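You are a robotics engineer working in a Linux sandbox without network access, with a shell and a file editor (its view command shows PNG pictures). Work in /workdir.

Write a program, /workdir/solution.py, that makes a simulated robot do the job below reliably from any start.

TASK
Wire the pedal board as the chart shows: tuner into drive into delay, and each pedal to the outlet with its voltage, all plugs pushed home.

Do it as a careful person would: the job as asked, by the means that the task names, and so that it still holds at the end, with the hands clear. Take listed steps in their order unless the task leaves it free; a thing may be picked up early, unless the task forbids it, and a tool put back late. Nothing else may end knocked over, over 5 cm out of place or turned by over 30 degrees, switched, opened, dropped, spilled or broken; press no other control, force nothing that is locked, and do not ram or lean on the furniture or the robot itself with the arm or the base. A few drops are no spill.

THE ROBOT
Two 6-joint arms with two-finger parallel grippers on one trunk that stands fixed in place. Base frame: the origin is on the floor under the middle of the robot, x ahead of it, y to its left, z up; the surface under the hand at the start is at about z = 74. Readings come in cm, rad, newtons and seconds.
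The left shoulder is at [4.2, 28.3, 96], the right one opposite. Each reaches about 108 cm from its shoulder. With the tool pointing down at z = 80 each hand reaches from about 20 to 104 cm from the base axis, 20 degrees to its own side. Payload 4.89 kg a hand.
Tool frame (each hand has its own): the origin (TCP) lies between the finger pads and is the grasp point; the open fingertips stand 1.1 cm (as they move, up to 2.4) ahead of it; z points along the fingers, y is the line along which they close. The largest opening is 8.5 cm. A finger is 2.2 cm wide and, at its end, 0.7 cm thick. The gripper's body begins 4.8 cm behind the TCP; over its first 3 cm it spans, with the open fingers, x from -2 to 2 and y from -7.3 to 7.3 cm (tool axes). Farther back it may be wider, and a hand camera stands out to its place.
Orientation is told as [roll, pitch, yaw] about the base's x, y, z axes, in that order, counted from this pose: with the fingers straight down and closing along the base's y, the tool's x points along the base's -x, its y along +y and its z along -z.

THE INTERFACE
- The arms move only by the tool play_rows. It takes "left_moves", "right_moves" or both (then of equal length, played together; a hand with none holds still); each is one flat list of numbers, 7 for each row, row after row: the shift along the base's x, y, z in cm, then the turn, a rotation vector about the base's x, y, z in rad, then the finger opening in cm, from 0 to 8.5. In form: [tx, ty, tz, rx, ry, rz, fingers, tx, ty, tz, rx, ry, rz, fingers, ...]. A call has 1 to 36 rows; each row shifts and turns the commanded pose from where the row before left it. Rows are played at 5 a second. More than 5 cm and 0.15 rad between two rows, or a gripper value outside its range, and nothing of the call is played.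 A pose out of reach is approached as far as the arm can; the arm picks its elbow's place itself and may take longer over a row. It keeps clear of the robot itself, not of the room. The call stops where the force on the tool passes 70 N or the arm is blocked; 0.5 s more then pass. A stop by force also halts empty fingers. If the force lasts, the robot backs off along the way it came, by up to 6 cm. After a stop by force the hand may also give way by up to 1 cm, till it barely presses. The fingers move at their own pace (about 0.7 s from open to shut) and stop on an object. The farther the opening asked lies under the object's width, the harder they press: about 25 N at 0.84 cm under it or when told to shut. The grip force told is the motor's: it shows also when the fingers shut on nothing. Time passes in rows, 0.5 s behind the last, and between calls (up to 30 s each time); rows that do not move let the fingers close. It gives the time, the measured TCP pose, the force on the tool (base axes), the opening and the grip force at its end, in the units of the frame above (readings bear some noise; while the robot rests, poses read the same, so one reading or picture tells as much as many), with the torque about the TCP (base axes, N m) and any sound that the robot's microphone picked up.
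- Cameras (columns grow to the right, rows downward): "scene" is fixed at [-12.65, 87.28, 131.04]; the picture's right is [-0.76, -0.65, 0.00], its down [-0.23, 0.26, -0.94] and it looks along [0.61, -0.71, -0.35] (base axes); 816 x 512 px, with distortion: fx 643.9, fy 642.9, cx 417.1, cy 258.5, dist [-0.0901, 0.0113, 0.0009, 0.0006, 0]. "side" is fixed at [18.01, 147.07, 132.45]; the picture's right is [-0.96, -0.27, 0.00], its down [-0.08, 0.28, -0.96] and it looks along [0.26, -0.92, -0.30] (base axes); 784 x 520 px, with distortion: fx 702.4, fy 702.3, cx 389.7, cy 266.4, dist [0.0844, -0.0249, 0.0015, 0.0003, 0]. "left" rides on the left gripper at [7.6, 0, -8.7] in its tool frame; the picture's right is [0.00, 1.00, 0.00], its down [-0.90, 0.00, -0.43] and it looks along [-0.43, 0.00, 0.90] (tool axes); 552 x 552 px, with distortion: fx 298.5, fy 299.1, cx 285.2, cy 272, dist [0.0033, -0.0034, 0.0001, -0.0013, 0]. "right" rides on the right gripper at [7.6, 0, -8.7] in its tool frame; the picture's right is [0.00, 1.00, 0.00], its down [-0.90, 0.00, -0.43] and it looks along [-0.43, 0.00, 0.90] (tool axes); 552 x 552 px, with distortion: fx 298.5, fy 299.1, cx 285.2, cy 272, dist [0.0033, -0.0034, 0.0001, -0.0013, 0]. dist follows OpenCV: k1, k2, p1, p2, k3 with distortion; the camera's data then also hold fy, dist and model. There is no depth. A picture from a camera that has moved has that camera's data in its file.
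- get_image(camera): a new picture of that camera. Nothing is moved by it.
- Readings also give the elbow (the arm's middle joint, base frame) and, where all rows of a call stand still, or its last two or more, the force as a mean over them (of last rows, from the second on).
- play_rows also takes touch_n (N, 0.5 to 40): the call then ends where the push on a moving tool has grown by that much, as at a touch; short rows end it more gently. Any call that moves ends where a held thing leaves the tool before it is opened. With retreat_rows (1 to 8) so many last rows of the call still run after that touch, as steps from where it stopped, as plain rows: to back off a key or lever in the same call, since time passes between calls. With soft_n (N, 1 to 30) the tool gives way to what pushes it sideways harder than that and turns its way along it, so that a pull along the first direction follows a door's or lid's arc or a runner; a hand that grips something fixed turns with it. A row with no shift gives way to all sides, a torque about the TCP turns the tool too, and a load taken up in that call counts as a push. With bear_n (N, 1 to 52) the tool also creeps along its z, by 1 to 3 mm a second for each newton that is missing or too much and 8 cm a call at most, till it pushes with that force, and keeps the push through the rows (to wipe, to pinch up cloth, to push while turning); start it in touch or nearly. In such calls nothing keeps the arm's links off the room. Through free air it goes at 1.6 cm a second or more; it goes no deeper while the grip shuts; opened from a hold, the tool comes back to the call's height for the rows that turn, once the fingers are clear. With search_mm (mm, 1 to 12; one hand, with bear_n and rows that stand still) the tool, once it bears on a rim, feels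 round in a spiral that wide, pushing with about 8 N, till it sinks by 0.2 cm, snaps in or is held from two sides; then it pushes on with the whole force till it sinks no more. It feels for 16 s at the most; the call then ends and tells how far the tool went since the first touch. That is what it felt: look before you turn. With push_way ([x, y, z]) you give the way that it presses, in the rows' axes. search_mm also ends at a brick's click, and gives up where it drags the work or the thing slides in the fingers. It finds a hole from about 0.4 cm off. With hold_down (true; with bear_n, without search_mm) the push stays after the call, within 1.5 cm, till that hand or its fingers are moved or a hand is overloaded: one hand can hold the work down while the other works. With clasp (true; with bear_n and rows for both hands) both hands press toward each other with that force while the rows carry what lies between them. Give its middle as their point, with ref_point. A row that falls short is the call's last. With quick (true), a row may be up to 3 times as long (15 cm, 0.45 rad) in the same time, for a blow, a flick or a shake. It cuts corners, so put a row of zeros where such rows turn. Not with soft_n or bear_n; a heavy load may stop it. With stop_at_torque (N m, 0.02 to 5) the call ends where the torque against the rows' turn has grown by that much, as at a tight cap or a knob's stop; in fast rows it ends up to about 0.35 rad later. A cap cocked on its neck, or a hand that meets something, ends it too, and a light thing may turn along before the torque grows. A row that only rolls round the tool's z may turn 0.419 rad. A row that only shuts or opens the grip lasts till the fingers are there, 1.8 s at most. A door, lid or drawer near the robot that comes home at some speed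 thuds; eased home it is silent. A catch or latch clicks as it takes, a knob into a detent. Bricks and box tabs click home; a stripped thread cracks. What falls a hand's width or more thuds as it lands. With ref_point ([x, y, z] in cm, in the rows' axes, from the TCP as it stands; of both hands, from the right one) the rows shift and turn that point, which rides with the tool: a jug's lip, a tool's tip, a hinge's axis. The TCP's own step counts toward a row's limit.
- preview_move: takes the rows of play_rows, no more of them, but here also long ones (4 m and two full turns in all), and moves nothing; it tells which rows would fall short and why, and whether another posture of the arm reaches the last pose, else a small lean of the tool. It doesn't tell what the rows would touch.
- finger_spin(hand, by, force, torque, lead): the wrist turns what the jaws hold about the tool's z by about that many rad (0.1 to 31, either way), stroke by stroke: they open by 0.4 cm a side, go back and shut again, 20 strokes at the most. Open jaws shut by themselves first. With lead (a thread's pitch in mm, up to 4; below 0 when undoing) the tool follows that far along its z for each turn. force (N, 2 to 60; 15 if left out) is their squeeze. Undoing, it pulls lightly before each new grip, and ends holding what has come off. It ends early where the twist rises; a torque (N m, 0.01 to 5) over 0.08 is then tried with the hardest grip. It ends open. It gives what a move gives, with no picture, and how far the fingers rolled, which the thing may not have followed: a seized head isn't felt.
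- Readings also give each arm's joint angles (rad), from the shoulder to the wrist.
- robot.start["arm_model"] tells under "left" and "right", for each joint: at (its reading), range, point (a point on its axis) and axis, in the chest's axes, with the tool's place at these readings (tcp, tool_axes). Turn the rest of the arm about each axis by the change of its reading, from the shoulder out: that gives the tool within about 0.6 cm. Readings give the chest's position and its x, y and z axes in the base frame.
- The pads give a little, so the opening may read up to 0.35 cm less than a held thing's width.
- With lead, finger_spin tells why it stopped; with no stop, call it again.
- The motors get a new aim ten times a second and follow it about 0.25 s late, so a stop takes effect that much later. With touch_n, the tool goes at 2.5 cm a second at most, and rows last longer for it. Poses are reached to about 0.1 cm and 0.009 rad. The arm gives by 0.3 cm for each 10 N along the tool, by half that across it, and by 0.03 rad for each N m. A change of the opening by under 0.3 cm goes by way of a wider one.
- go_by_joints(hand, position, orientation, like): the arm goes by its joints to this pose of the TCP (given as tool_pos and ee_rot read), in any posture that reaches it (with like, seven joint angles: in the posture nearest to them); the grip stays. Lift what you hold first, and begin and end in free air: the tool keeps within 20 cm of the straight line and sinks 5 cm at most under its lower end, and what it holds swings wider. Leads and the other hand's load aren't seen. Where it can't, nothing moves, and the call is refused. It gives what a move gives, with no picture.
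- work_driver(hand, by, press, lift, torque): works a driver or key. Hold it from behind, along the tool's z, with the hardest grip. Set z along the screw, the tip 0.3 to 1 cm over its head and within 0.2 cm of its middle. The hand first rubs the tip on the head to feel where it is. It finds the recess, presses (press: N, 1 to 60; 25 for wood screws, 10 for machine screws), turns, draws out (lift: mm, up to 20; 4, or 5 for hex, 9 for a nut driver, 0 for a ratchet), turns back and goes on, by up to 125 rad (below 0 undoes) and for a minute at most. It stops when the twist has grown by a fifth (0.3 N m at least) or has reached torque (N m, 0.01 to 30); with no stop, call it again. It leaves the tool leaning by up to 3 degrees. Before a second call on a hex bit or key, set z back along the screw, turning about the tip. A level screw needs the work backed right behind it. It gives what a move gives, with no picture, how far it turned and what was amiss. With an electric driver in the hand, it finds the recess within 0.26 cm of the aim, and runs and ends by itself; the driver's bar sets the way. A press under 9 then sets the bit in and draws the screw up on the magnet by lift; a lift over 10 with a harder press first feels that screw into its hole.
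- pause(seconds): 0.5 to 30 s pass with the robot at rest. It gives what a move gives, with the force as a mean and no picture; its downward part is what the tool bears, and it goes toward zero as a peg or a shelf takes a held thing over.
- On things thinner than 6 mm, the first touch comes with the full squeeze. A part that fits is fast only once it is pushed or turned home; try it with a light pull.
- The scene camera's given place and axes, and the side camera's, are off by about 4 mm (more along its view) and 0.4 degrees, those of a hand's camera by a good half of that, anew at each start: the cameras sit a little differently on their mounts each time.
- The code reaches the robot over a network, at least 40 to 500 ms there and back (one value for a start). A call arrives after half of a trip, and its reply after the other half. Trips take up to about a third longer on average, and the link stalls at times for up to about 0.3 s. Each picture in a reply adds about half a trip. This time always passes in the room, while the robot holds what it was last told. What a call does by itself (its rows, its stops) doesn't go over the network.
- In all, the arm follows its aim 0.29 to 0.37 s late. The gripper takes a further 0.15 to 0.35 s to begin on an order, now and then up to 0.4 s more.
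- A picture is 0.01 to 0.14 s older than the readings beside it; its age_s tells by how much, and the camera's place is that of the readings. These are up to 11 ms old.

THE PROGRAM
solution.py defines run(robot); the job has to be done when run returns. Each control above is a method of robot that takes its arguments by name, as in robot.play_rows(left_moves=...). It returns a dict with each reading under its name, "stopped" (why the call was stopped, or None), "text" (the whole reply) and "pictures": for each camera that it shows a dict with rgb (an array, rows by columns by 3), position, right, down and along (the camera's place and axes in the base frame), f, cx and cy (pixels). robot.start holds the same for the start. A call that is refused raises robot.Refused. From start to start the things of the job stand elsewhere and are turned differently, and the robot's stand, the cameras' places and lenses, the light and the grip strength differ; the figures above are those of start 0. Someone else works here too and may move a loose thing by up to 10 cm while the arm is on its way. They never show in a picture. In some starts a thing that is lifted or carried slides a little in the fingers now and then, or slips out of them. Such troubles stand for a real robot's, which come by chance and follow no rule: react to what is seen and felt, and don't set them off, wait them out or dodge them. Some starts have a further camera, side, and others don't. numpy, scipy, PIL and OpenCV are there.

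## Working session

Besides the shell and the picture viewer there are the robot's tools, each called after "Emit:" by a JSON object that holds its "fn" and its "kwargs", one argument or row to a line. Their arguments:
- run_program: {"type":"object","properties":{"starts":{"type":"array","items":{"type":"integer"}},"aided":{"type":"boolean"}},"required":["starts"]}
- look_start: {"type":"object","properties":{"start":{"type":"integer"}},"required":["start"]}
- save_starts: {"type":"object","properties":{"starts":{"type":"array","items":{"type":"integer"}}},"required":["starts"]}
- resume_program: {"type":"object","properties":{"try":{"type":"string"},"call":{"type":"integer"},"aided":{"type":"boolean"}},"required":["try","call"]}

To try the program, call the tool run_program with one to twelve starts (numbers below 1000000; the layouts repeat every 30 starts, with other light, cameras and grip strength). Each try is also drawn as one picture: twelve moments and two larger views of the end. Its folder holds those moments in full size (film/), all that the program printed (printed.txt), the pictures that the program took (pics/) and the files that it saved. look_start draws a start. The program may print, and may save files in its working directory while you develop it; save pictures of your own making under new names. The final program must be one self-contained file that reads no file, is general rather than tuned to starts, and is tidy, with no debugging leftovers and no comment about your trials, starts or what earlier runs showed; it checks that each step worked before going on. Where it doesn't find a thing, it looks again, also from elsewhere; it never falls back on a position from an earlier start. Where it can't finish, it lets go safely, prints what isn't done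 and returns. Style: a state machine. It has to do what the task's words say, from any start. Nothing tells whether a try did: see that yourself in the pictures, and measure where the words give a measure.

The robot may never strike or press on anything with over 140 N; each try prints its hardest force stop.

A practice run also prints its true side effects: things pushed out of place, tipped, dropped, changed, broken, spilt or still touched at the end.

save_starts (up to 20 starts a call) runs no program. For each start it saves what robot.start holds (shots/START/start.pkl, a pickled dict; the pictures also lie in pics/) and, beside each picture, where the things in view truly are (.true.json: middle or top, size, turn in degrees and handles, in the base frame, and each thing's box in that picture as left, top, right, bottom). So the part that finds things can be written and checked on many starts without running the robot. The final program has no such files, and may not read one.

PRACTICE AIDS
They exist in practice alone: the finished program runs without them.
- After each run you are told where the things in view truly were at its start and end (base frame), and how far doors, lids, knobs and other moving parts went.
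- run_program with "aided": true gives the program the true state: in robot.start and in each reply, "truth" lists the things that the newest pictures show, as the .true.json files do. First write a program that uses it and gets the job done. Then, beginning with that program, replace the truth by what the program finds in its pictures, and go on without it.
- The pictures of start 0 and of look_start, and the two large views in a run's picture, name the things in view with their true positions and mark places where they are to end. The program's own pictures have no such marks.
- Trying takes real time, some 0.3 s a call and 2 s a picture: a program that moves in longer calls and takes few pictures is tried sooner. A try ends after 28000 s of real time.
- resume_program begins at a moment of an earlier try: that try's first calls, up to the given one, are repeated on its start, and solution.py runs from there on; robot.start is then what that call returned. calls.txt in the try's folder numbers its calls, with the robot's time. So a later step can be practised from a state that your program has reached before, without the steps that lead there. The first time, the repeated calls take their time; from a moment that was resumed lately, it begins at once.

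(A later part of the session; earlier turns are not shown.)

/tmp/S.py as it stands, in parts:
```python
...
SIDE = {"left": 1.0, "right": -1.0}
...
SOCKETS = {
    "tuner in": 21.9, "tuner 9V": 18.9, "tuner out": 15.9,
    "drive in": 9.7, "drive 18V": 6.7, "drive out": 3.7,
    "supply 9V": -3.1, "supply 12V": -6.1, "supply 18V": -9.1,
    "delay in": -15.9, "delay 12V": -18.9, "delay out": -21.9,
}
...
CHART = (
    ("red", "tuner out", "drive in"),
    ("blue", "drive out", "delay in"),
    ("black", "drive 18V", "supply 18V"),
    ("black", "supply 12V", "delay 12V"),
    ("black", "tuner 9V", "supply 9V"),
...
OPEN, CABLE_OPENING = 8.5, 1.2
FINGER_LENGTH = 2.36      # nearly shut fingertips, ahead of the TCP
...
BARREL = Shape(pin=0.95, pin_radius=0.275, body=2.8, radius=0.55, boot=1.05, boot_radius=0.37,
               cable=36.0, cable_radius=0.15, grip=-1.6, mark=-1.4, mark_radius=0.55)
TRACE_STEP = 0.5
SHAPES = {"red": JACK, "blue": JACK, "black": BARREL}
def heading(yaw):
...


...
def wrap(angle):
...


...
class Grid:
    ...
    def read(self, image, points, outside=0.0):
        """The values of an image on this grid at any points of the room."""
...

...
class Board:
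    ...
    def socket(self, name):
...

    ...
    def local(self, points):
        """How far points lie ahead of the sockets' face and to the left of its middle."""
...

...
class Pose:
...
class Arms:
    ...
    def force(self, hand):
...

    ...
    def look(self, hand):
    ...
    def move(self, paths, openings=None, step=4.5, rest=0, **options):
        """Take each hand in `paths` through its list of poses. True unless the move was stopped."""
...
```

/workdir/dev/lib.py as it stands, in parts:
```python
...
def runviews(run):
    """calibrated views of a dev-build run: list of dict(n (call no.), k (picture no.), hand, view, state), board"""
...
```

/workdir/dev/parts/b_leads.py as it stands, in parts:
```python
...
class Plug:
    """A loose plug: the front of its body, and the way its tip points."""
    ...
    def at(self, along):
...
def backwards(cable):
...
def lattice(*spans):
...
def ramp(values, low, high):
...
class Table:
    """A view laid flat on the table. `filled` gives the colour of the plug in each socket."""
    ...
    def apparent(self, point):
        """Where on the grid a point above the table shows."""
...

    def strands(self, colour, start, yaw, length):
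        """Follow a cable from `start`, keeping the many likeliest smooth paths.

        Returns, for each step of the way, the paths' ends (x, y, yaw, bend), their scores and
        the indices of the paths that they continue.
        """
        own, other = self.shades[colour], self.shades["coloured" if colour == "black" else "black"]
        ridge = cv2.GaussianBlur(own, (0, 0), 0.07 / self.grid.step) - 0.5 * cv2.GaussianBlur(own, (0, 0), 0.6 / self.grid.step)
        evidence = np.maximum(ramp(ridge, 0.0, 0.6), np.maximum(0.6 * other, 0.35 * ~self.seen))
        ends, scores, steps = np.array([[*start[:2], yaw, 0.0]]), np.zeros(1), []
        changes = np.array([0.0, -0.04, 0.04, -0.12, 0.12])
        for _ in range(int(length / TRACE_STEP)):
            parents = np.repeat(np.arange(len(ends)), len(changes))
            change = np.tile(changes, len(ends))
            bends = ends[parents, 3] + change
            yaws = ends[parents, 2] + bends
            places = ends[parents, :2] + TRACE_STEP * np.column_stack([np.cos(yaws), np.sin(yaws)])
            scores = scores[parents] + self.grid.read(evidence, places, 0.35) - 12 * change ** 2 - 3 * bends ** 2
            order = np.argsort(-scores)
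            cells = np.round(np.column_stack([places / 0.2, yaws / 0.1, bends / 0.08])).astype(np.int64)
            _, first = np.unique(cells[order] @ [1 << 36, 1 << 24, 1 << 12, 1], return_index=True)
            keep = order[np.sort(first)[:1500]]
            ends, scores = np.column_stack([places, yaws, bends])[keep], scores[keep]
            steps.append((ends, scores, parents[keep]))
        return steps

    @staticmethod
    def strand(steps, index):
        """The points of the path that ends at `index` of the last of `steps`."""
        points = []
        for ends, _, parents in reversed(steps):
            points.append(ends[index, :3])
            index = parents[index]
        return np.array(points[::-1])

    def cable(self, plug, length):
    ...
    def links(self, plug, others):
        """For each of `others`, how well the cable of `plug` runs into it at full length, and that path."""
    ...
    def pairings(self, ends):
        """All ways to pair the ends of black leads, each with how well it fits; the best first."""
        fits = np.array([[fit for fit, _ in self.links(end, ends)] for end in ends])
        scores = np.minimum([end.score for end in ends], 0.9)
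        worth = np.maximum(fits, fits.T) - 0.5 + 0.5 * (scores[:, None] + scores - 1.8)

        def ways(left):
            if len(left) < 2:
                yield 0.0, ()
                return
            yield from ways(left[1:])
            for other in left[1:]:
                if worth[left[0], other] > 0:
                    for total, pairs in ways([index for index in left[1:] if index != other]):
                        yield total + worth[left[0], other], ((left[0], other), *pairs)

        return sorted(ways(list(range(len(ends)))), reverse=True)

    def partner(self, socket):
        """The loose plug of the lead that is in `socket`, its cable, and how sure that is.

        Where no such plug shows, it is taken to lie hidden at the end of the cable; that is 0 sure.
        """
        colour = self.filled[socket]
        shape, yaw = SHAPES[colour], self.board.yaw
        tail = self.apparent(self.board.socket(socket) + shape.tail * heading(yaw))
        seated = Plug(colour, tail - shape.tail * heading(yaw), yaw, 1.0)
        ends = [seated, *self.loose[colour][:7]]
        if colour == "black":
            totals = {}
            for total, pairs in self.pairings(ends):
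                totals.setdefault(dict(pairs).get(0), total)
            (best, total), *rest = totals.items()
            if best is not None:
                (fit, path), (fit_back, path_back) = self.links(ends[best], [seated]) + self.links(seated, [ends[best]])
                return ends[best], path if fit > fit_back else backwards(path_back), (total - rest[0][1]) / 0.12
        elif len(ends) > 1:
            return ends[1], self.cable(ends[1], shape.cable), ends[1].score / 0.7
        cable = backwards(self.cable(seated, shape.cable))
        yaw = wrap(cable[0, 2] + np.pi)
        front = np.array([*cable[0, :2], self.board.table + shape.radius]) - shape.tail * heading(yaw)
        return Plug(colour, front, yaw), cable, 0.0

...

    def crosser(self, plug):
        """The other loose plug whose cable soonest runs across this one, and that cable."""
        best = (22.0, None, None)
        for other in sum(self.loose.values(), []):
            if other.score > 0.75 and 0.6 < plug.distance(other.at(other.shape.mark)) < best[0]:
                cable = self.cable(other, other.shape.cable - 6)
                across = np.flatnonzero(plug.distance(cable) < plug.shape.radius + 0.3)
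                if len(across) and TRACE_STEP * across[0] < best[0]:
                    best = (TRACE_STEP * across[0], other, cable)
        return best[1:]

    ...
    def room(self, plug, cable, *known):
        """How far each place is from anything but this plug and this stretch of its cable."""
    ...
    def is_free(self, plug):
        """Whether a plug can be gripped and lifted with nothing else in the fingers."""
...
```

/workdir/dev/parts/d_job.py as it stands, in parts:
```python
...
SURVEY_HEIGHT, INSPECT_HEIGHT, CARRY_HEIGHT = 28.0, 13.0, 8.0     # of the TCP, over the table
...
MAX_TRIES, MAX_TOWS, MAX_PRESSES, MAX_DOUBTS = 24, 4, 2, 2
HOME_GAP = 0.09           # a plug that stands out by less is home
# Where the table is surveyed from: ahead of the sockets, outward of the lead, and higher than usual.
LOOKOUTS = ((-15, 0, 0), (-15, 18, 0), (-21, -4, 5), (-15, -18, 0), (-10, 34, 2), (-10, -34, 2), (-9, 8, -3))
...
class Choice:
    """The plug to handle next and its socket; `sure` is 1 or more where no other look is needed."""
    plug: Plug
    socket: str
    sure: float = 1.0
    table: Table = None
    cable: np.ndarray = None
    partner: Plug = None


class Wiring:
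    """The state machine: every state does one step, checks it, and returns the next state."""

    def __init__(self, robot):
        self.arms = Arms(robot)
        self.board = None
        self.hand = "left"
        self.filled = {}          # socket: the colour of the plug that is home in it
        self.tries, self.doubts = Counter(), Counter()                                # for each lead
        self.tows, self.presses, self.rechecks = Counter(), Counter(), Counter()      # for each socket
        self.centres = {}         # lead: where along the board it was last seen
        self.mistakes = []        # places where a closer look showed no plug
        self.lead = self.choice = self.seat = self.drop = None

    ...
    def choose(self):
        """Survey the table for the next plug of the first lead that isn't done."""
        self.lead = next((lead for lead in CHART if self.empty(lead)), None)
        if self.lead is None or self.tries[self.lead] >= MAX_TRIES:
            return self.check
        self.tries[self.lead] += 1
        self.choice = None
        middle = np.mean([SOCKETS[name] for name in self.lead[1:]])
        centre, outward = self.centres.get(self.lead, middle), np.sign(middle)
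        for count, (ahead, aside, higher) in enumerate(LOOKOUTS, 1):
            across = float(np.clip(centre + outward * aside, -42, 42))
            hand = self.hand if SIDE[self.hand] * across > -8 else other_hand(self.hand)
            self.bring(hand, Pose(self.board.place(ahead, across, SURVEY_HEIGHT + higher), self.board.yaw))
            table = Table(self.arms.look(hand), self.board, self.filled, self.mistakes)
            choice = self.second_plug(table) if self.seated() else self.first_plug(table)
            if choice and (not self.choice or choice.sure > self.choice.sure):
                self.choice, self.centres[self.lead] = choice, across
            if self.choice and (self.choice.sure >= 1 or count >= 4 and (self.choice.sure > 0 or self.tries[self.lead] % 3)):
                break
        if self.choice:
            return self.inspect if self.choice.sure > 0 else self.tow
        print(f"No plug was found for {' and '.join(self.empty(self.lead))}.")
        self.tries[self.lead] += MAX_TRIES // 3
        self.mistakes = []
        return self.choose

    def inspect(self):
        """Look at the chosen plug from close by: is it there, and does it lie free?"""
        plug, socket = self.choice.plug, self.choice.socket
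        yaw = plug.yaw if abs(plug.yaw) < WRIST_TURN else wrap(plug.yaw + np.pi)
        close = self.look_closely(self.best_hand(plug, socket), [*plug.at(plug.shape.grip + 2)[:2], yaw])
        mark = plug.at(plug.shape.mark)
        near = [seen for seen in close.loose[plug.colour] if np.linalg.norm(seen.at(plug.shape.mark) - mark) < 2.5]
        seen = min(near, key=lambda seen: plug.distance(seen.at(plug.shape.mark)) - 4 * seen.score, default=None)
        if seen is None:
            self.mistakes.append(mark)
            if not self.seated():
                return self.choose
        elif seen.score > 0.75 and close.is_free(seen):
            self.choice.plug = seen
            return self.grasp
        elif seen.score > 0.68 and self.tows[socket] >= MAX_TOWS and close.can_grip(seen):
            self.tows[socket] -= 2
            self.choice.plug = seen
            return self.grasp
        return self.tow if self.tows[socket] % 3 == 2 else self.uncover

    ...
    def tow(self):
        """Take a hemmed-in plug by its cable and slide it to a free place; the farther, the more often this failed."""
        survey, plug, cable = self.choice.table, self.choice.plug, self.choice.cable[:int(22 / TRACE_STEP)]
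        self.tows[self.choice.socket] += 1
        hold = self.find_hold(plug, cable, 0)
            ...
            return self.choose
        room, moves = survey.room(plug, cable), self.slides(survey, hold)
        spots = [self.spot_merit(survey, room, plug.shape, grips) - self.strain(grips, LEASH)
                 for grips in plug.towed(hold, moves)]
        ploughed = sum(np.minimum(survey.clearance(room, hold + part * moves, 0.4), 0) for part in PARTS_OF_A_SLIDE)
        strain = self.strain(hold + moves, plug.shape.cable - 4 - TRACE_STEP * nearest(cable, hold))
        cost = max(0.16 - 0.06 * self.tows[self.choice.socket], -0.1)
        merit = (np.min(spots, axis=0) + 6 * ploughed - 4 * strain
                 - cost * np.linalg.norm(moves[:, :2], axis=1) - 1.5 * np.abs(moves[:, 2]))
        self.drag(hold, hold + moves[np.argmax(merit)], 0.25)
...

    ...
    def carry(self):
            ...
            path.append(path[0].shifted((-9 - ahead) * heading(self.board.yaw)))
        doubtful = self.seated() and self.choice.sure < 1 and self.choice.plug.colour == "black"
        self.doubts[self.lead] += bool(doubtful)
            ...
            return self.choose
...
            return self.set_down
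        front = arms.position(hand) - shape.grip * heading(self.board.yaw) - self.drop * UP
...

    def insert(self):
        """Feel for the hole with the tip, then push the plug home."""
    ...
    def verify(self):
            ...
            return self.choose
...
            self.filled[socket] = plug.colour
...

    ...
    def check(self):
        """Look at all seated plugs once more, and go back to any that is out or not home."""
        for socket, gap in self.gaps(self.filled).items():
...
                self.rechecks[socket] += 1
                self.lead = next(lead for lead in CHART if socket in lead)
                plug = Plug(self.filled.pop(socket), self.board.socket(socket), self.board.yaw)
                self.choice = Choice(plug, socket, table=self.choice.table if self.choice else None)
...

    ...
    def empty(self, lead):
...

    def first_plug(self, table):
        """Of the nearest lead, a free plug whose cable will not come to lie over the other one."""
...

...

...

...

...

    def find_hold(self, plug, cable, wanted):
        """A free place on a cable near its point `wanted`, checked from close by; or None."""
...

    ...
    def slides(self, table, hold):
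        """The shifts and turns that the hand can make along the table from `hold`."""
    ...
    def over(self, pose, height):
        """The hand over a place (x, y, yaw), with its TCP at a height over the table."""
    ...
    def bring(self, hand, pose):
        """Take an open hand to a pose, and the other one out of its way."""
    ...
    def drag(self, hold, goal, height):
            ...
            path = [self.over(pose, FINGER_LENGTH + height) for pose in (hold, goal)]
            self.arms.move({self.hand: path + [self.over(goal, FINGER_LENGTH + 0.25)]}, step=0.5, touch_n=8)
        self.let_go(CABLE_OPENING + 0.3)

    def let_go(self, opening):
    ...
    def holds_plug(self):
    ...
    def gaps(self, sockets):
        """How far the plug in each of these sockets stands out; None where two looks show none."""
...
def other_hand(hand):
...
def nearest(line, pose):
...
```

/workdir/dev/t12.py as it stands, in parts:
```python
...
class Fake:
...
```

View /workdir/dev/m1.png

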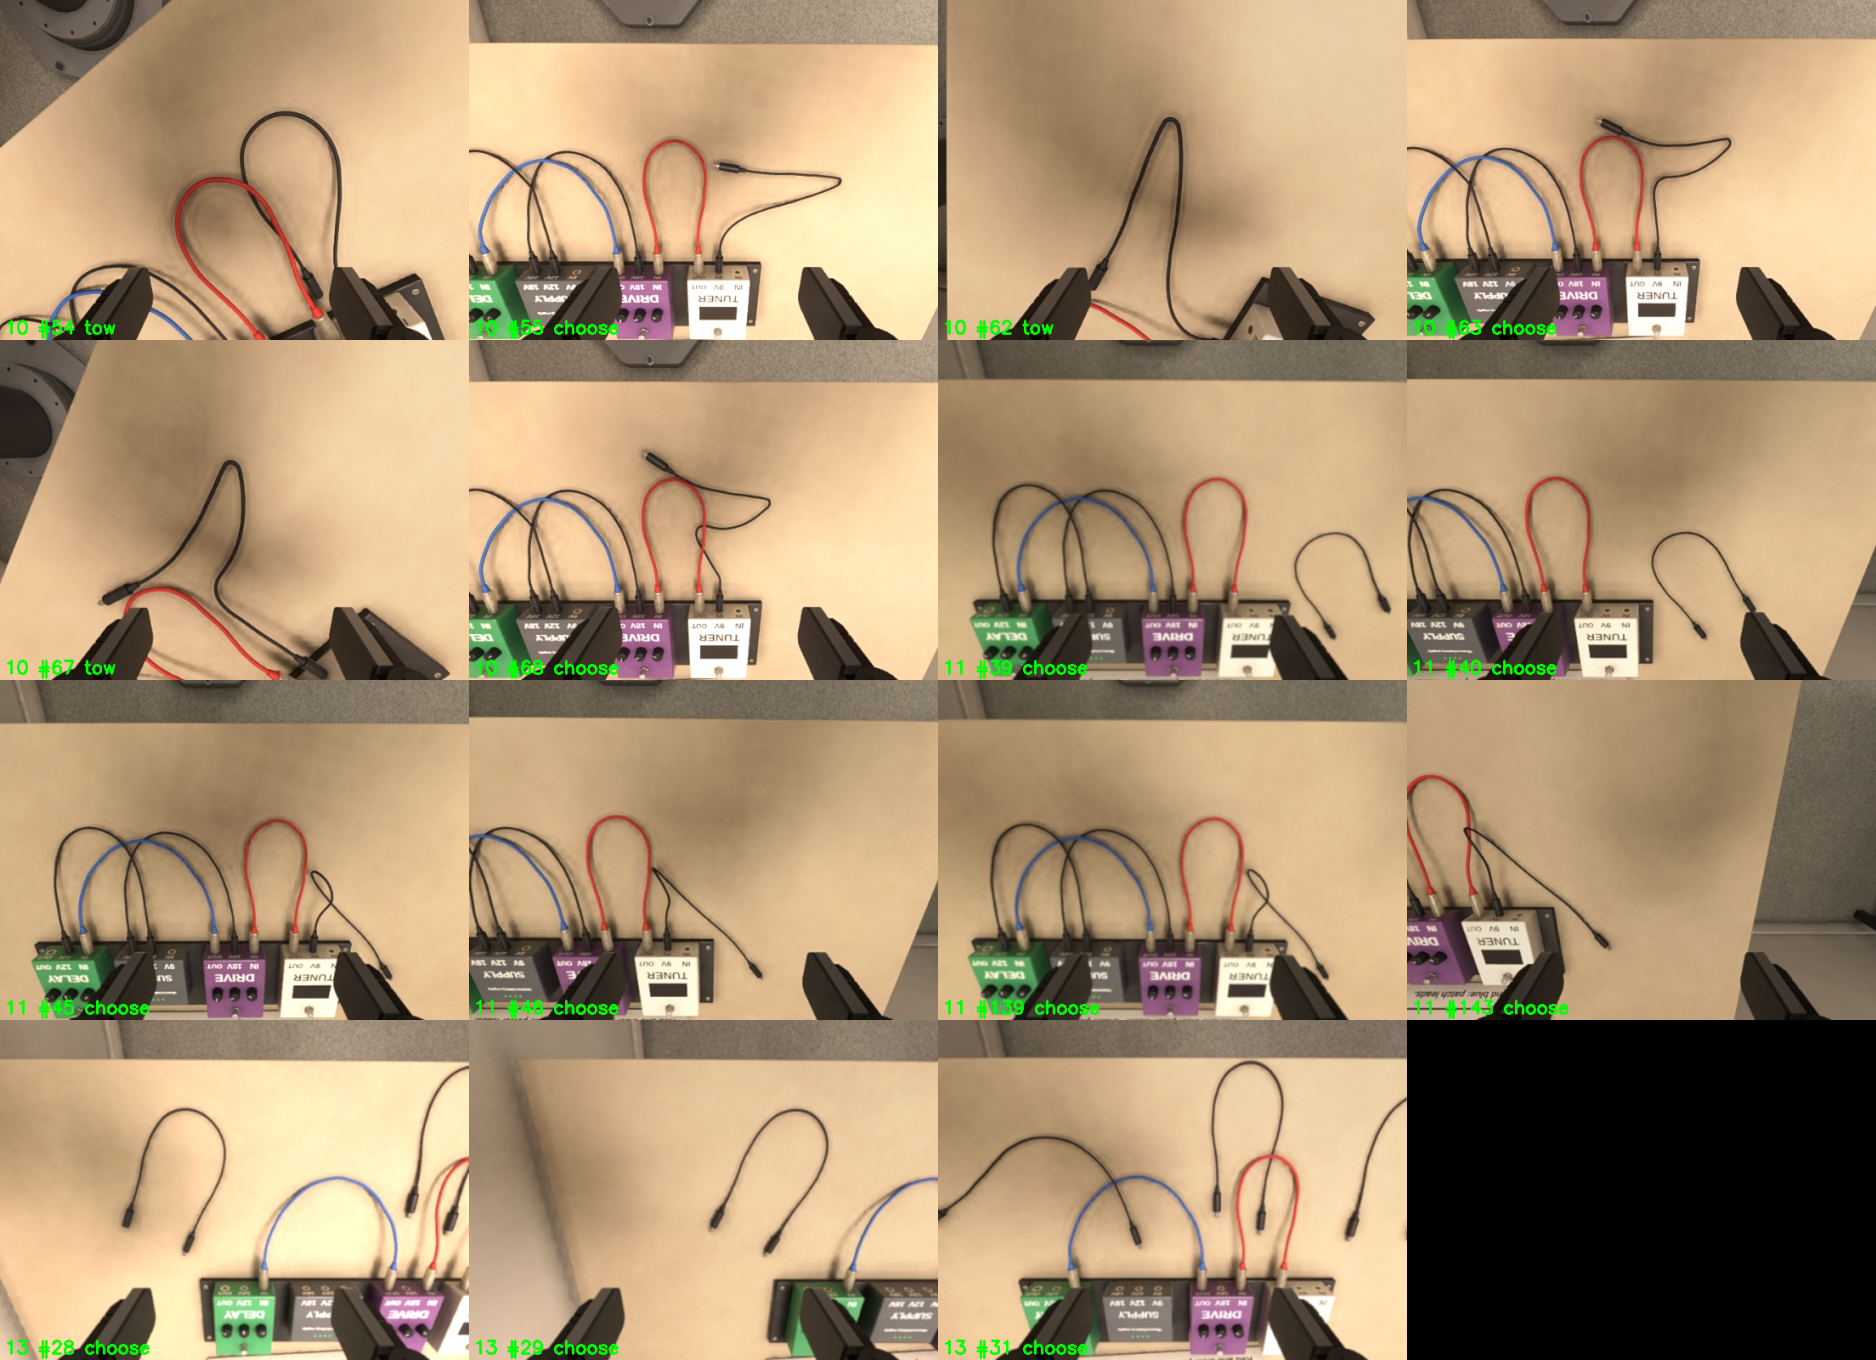

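```bash
cd /workdir && python3 - <<'E'
p='dev/parts/b_leads.py'; s=open(p).read()
a=s.index('    def strands(self'); b=s.index('    @staticmethod\n    def strand(')
s=s[:a]+'''    def evidence(self, colour):
        """How much each place speaks for a cable of this colour running through it, maybe hidden."""
        def blurred(image, size):
            return cv2.GaussianBlur(image, (0, 0), size / self.grid.step)

        own, other = self.shades[colour], self.shades["coloured" if colour == "black" else "black"]
        evidence = np.maximum(ramp(blurred(own, 0.07) - 0.5 * blurred(own, 0.6), 0.0, 0.6),
                              np.maximum(0.6 * other, 0.35 * ~self.seen))
        bare = ndimage.maximum_filter(evidence, int(0.35 / self.grid.step) * 2 + 1) < 0.2
        return np.float32(evidence - 1.5 * bare)

    def strands(self, colour, start, yaw, length):
        """Follow a cable from `start`, keeping the many likeliest paths: smooth ones, and some with kinks.

        Returns, for each step of the way, the paths' ends (x, y, yaw, bend), their scores and
        the indices of the paths that they continue.
        """
        evidence = self.evidence(colour)
        ends, scores, steps = np.array([[*start[:2], yaw, 0.0]]), np.zeros(1), []
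        for _ in range(int(length / TRACE_STEP)):
            ways = np.vstack([lattice(np.arange(len(ends)), [0.0, -0.04, 0.04, -0.12, 0.12], [0.0]),
                              lattice(np.arange(min(len(ends), 250)), [0.0], [-1.2, -0.8, -0.4, 0.4, 0.8, 1.2])])
            parents, change, kink = ways[:, 0].astype(int), ways[:, 1], ways[:, 2]
            bends = ends[parents, 3] + change
            yaws = ends[parents, 2] + bends + kink
            places = ends[parents, :2] + TRACE_STEP * np.column_stack([np.cos(yaws), np.sin(yaws)])
            scores = (scores[parents] + self.grid.read(evidence, places, 0.35)
                      - 12 * change ** 2 - 3 * bends ** 2 - 2.5 * (kink != 0) - 2 * np.abs(kink))
            order = np.argsort(-scores)
            cells = np.round(np.column_stack([places / 0.2, yaws / 0.1, bends / 0.08])).astype(np.int64)
            _, first = np.unique(cells[order] @ [1 << 36, 1 << 24, 1 << 12, 1], return_index=True)
            keep = order[np.sort(first)[:1500]]
            ends, scores = np.column_stack([places, yaws, bends])[keep], scores[keep]
            steps.append((ends, scores, parents[keep]))
        return steps

'''+s[b:]
a=s.index('    def partner(self'); b=s.index('    def crosser(self')
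s=s[:a]+'''    def far_end(self, plug):
        """Where the other plug of a lead must lie, by following the cable; with that cable, seen from there."""
        shape = plug.shape
        cable = backwards(self.cable(plug, shape.cable))
        yaw = wrap(cable[0, 2] + np.pi)
        front = np.array([*cable[0, :2], self.board.table + shape.radius]) - shape.tail * heading(yaw)
        return Plug(plug.colour, front, yaw), cable

    def partner(self, socket, spare):
        """The loose plug of the lead that is in `socket`, its cable, and how sure that is.

        `spare` is the number of unused leads of that colour. A plug that doesn't show has no score.
        """
        colour = self.filled[socket]
        shape, yaw = SHAPES[colour], self.board.yaw
        tail = self.apparent(self.board.socket(socket) + shape.tail * heading(yaw))
        seated = Plug(colour, tail - shape.tail * heading(yaw), yaw, 1.0)
        ends = [seated, *self.loose[colour][:7]]
        pairings = self.pairings(ends)
        totals = {}
        for total, pairs in pairings:
            totals.setdefault(dict(pairs).get(0), total)
        (best, total), *rest = totals.items()
        if best is not None:
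            (fit, path), (fit_back, path_back) = self.links(ends[best], [seated]) + self.links(seated, [ends[best]])
            sure = (total - rest[0][1]) / 0.12 + (not spare and ends[best].score > 0.8)
            return ends[best], path if fit > fit_back else backwards(path_back), max(sure, 0.2)
        pairs = pairings[0][1]
        lone = [end for index, end in enumerate(ends)
                if index and index not in sum(pairs, ()) and end.score > (0.8 if shape is BARREL else 0.6)
                and np.linalg.norm(end.at(shape.tail) - tail) < shape.cable]
        if len(lone) == 1 or lone and not spare:
            return lone[0], self.cable(lone[0], shape.cable), 1.0 if len(pairs) >= spare else 0.15
        plug, cable = self.far_end(seated)
        return plug, cable, 0.1 * np.clip(self.grid.read(self.evidence(colour), cable).mean(), 0, 1)

    def leads(self, colour):
        """The loose leads of one colour as pairs of plugs, the left one first; one of them may not show."""
        plugs = self.loose[colour][:8]
        pairs = self.pairings(plugs)[0][1] if colour == "black" else [(0, 1)][:len(plugs) // 2]
        leads = [[plugs[index] for index in pair] for pair in pairs]
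        leads += [[plug, self.far_end(plug)[0]] for index, plug in enumerate(plugs)
                  if plug.score > 0.75 and index not in sum(pairs, ())]
        return [sorted(lead, key=lambda plug: -self.board.local(plug.front)[1]) for lead in leads]

'''+s[b:]
s=s.replace('''        fits = np.array([[fit for fit, _ in self.links(end, ends)] for end in ends])
''','''        if len(ends) < 2:
            return [(0.0, ())]
        fits = np.array([[fit for fit, _ in self.links(end, ends)] for end in ends])
''').replace('"""All ways to pair the ends of black leads,','"""All ways to pair the ends of leads,')
open(p,'w').write(s)

p='dev/parts/d_job.py'; s=open(p).read()
s=s.replace('''    """The plug to handle next and its socket; `sure` is 1 or more where no other look is needed."""''','''    """The plug to handle next and its socket. `sure` is 1 or more where no other look is needed;
    `offset` is how far to the side of its sockets a wholly loose lead lies."""''')
s=s.replace('''    partner: Plug = None

''','''    partner: Plug = None
    offset: float = 0.0

    @property
    def merit(self):
        return min(self.sure, 1.0) - self.offset / 15

''',1)
a=s.index('        middle = np.mean([SOCKETS[name] for name in self.lead[1:]])'); b=s.index('        print(f"No plug was found')
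s=s[:a]+'''        centre, outward = self.centres.get(self.lead, self.middle()), np.sign(self.middle())
        lookouts = [(ahead, centre + outward * aside, higher) for ahead, aside, higher in LOOKOUTS]
        visited = []
        while lookouts:
            ahead, across, higher = lookouts.pop(0)
            visited.append((ahead, across))
            hand = self.hand if SIDE[self.hand] * across > -8 else other_hand(self.hand)
            place = self.board.place(np.clip(ahead, -22, -4), np.clip(across, -42, 42), SURVEY_HEIGHT + higher)
            self.bring(hand, Pose(place, self.board.yaw))
            table = Table(self.arms.look(hand), self.board, self.filled, self.mistakes)
            choice = self.second_plug(table) if self.seated() else self.first_plug(table)
            if choice and (not self.choice or choice.merit > self.choice.merit):
                self.choice, self.centres[self.lead] = choice, across
                ahead, across = self.board.local(choice.plug.front)
                if choice.plug.score and np.linalg.norm(np.array(visited) - [ahead - 9, across], axis=1).min() > 7:
                    lookouts.insert(0, (ahead - 9, across, 0))
            if self.choice and (self.choice.sure >= 1 or len(visited) >= 4 and self.tries[self.lead] % 3):
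                break
        if self.choice:
            return self.inspect if self.choice.plug.score else self.tow
'''+s[b:]
s=s.replace('''            self.mistakes.append(mark)
            if not self.seated():
                return self.choose
        elif seen.score > 0.75 and close.is_free(seen):''','''            self.mistakes.append(mark)
            return self.choose
        if seen.score > 0.75 and close.is_free(seen):''').replace("        elif seen.score > 0.68 and self.tows","        if seen.score > 0.68 and self.tows")
s=s.replace('''        room, moves = survey.room(plug, cable), self.slides(survey, hold)
        spots''','''        room, moves = survey.room(plug, cable), self.slides(survey, hold)
        strain = self.strain(hold + moves, plug.shape.cable - 5 - TRACE_STEP * nearest(cable, hold))
        moves = moves[strain <= strain[~moves.any(axis=1)]]
        spots''').replace('''        strain = self.strain(hold + moves, plug.shape.cable - 4 - TRACE_STEP * nearest(cable, hold))
''','').replace("6 * ploughed - 4 * strain\n","6 * ploughed\n")
a=s.index('    def first_plug(self'); b=s.index('    def find_hold(self')
s=s[:a]+'''    def middle(self):
        return np.mean([SOCKETS[name] for name in self.lead[1:]])

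    def first_plug(self, table):
        """Of the nearest lead, the plug that is easier to take and need not cross over the other."""
        def across(plug):
            return self.board.local(plug.front)[1]

        def offset(pair):
            return abs(np.mean([across(plug) for plug in pair]) - self.middle())

        def merit(end):
            spread = (SOCKETS[sockets[end]] - across(pair[1 - end])) * (1, -1)[end]
            return np.clip(spread, -15, 15) + 12 * table.is_free(pair[end]) - 6 * self.tows[sockets[end]]

        colour, *sockets = self.lead
        pair = min(table.leads(colour), key=offset, default=None)
        if pair is None:
            return None
        end = max((end for end in (0, 1) if pair[end].score), key=merit)
        sure = np.interp(min(plug.score for plug in pair), [0.0, 0.65], [0.3, 1.0])
        return Choice(pair[end], sockets[end], sure, table, table.cable(pair[end], 22), pair[1 - end], offset(pair))

    def second_plug(self, table):
        spare = sum(lead[0] == self.lead[0] and len(self.empty(lead)) == 2 for lead in CHART)
        plug, cable, sure = table.partner(self.seated(), spare)
        return Choice(plug, self.empty(self.lead)[0], sure, table, cable)

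'''+s[b:]
s=s.replace('''        doubtful = self.seated() and self.choice.sure < 1 and self.choice.plug.colour == "black"''','''        doubtful = self.seated() and self.choice.sure < 1 and shape is BARREL''')
s=s.replace('''            self.arms.move({self.hand: path + [self.over(goal, FINGER_LENGTH + 0.25)]}, step=0.5, touch_n=8)
        self.let_go(CABLE_OPENING + 0.3)''','''            if not self.arms.move({self.hand: path + [self.over(goal, FINGER_LENGTH + 0.25)]}, step=0.5, touch_n=6):
                self.tugged.add(self.seated())
        self.let_go(CABLE_OPENING + 0.9)''')
s=s.replace('''        self.centres = {} ''','''        self.tugged = set()       # sockets whose cable may have been pulled
        self.centres = {} ''')
s=s.replace('''        if not (arrived and ready and self.holds_plug() and np.linalg.norm(arms.force(hand)) < 8):
''','''        pull = np.linalg.norm(arms.force(hand))
        if pull > 3.5 or not arrived:
            self.tugged.add(self.seated())
        if not (arrived and ready and self.holds_plug() and pull < 8):
''')
s=s.replace('''        for socket, gap in self.gaps(self.filled).items():
            if (gap is None or gap > HOME_GAP) and not self.rechecks[socket]:
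                self.rechecks[socket] += 1
''','''        for socket, gap in self.gaps(self.filled).items():
            if (gap is None or gap > HOME_GAP or socket in self.tugged) and not self.rechecks[socket]:
                self.rechecks[socket] += 1
                self.presses[socket] = 0
''')
s=s.replace("HOME_GAP = 0.09 ","HOME_GAP = 0.06 ")
s=s.replace("if gap < HOME_GAP and self.presses[socket]:","if gap < 2 * HOME_GAP and self.presses[socket]:")
open(p,'w').write(s)
E
cat > dev/t15.py <<'E'
# replay all logged survey views through first/second_plug; compare with the plug that was then really taken
import sys,re,time; sys.path.insert(0,'/workdir/dev')
from lib import *
from t12 import Fake
col={n:l[0] for l in CHART for n in l[1:]}
for run in sys.argv[1:]:
    V,b=runviews(run); filled={}; out=[]; first=False; cur=None
    for l in open(f'/workdir/runs/{run}/trace.txt'):
        m=re.match(r'## (.*): home',l)
        if m: filled[m.group(1)]=col[m.group(1)]
        if l.startswith('choose'): first=True; cur=None
        m=re.search(r'pic \w+ #(\d+)',l)
        if m and first and V[int(m.group(1))-1]['state']=='choose':
            first=False; k=int(m.group(1))
            W=Wiring(Fake(run)); W.board=b; W.filled=dict(filled); W.lead=next(l for l in CHART if W.empty(l)); t=time.process_time()
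            T=Table(V[k-1]['view'],b,W.filled); c=W.second_plug(T) if W.seated() else W.first_plug(T); cur=(k,c,time.process_time()-t,bool(W.seated()))
            if len(out)>17: break
        m=re.match(r'(inspect|tow) t=\S+ (\w+ \w+) (\w+) \[(.*?)\] yaw (\S+) sc (\S+) sure (\S+)',l)
        if m and cur:
            k,c,t,sec=cur; cur=None
            same=c is not None and np.linalg.norm(c.plug.front[:2]-np.array(m.group(4).split(),float))<1.5
            if c is None: out.append(f'#{k}:None')
            elif not same or c.sure<1: out.append(f"#{k}[{'2nd' if sec else '1st'} {c.socket} {np.round(c.plug.front[:2])} s{c.sure:.1f}/{m.group(7)}{' same' if same else ''}]")
            elif sec and c.plug.colour=='black': out.append(f'{c.sure:.1f}/{m.group(7)}({t:.0f}s)')
    print(run,' '.join(out),flush=True)
E
cd /workdir; export OMP_NUM_THREADS=1; (python3 dev/t15.py 007_start{10,11,13,5,6,7,14,15,16,18} > /tmp/a.txt 2>&1 &  python3 dev/t15.py 006_start{12,8,9,17,19,2,3} 005_start{0,1,4} > /tmp/b.txt 2>&1; wait); cat /tmp/a.txt /tmp/b.txt
```

```text
Still running in the background as job /tmp/bash_jobs.1000/eb44bd540a34 (pid 1962).
```

```bash
cat /tmp/a.txt; echo; cat /tmp/b.txt; ls /tmp/bash_jobs.1000/eb44bd540a34; cat /tmp/bash_jobs.1000/eb44bd540a34/rc; cat /tmp/bash_jobs.1000/eb44bd540a34/stderr | tail
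```

```text
007_start10 #27[1st supply 18V [63. -4.] s1.0/1.0 same] 1.9/1.9(10s) 3.8/3.8(11s) #37[1st supply 12V [ 67. -14.] s0.9/1.0] #41[2nd supply 12V [ 68. -14.] s0.1/2.8 same] 3.2/3.2(5s) #48[1st tuner 9V [69. 28.] s0.3/1.0 same] 3.9/2.9(7s) #55[2nd supply 9V [56. 21.] s4.1/0.0] #63[2nd supply 9V [51. 14.] s3.9/0.0] 3.4/2.3(8s)
007_start11 3.1/3.1(10s) #30[1st supply 12V [ 68. -14.] s1.0/1.0] 2.9/2.9(7s) 2.7/2.7(7s) #39[1st tuner 9V [78. 45.] s0.3/0.3 same] #45[2nd supply 9V [96. 46.] s0.1/0.0] #49[2nd supply 9V [73. 12.] s0.1/0.0 same] #56[2nd supply 9V [97. 45.] s0.1/0.0 same] #60[2nd supply 9V [73. 13.] s0.1/0.0 same] #64[2nd supply 9V [73. 12.] s0.1/0.0 same] #71[2nd supply 9V [96. 46.] s0.1/0.0] #75[2nd supply 9V [73. 13.] s0.1/0.0 same] #79[2nd supply 9V [73. 12.] s0.1/0.0 same] #86[2nd supply 9V [97. 45.] s0.1/0.0] #90[2nd supply 9V [73. 13.] s0.1/0.0 same] #94[2nd supply 9V [73. 13.] s0.1/0.0 same] #101[2nd supply 9V [97. 46.] s0.1/0.0 same] #105[2nd supply 9V [73. 13.] s0.1/0.0 same]
007_start13 #24[1st drive 18V [78. 14.] s0.3/1.0] #28[1st drive 18V [78. 14.] s0.3/1.0] 1.1/1.1(12s) 3.2/3.2(9s) 2.9/2.9(8s) 4.8/3.8(11s)
007_start5 2.7/2.7(16s) 3.2/3.2(15s) 3.8/3.8(9s) 4.4/3.4(11s)

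006_start12 3.0/1.5(9s) 2.5/2.0(9s) #34[1st delay 12V [ 57. -30.] s0.3/1.0] 3.7/3.7(6s) 4.7/3.7(7s)
006_start8 3.6/3.6(13s) 3.7/2.5(11s) #32[1st supply 12V [50. 16.] s0.3/1.0] 3.7/2.3(7s) #38[1st supply 9V [50. 16.] s0.3/1.0] 4.8/3.8(9s) 4.8/3.8(9s) 4.8/3.8(9s)
006_start9 3.8/3.8(14s) 3.9/3.9(9s) 3.8/3.8(8s) 4.6/3.6(10s)
006_start17 3.6/3.6(14s) 3.8/3.8(14s) 3.5/2.9(8s) 4.9/3.9(9s)
006_start19 3.3/1.2(13s) 3.5/2.7(8s) #36[1st tuner 9V [86. 39.] s0.3/1.0 same] 4.6/3.6(10s)
pid
stderr
stdout
waitercat: /tmp/bash_jobs.1000/eb44bd540a34/rc: No such file or directory
```

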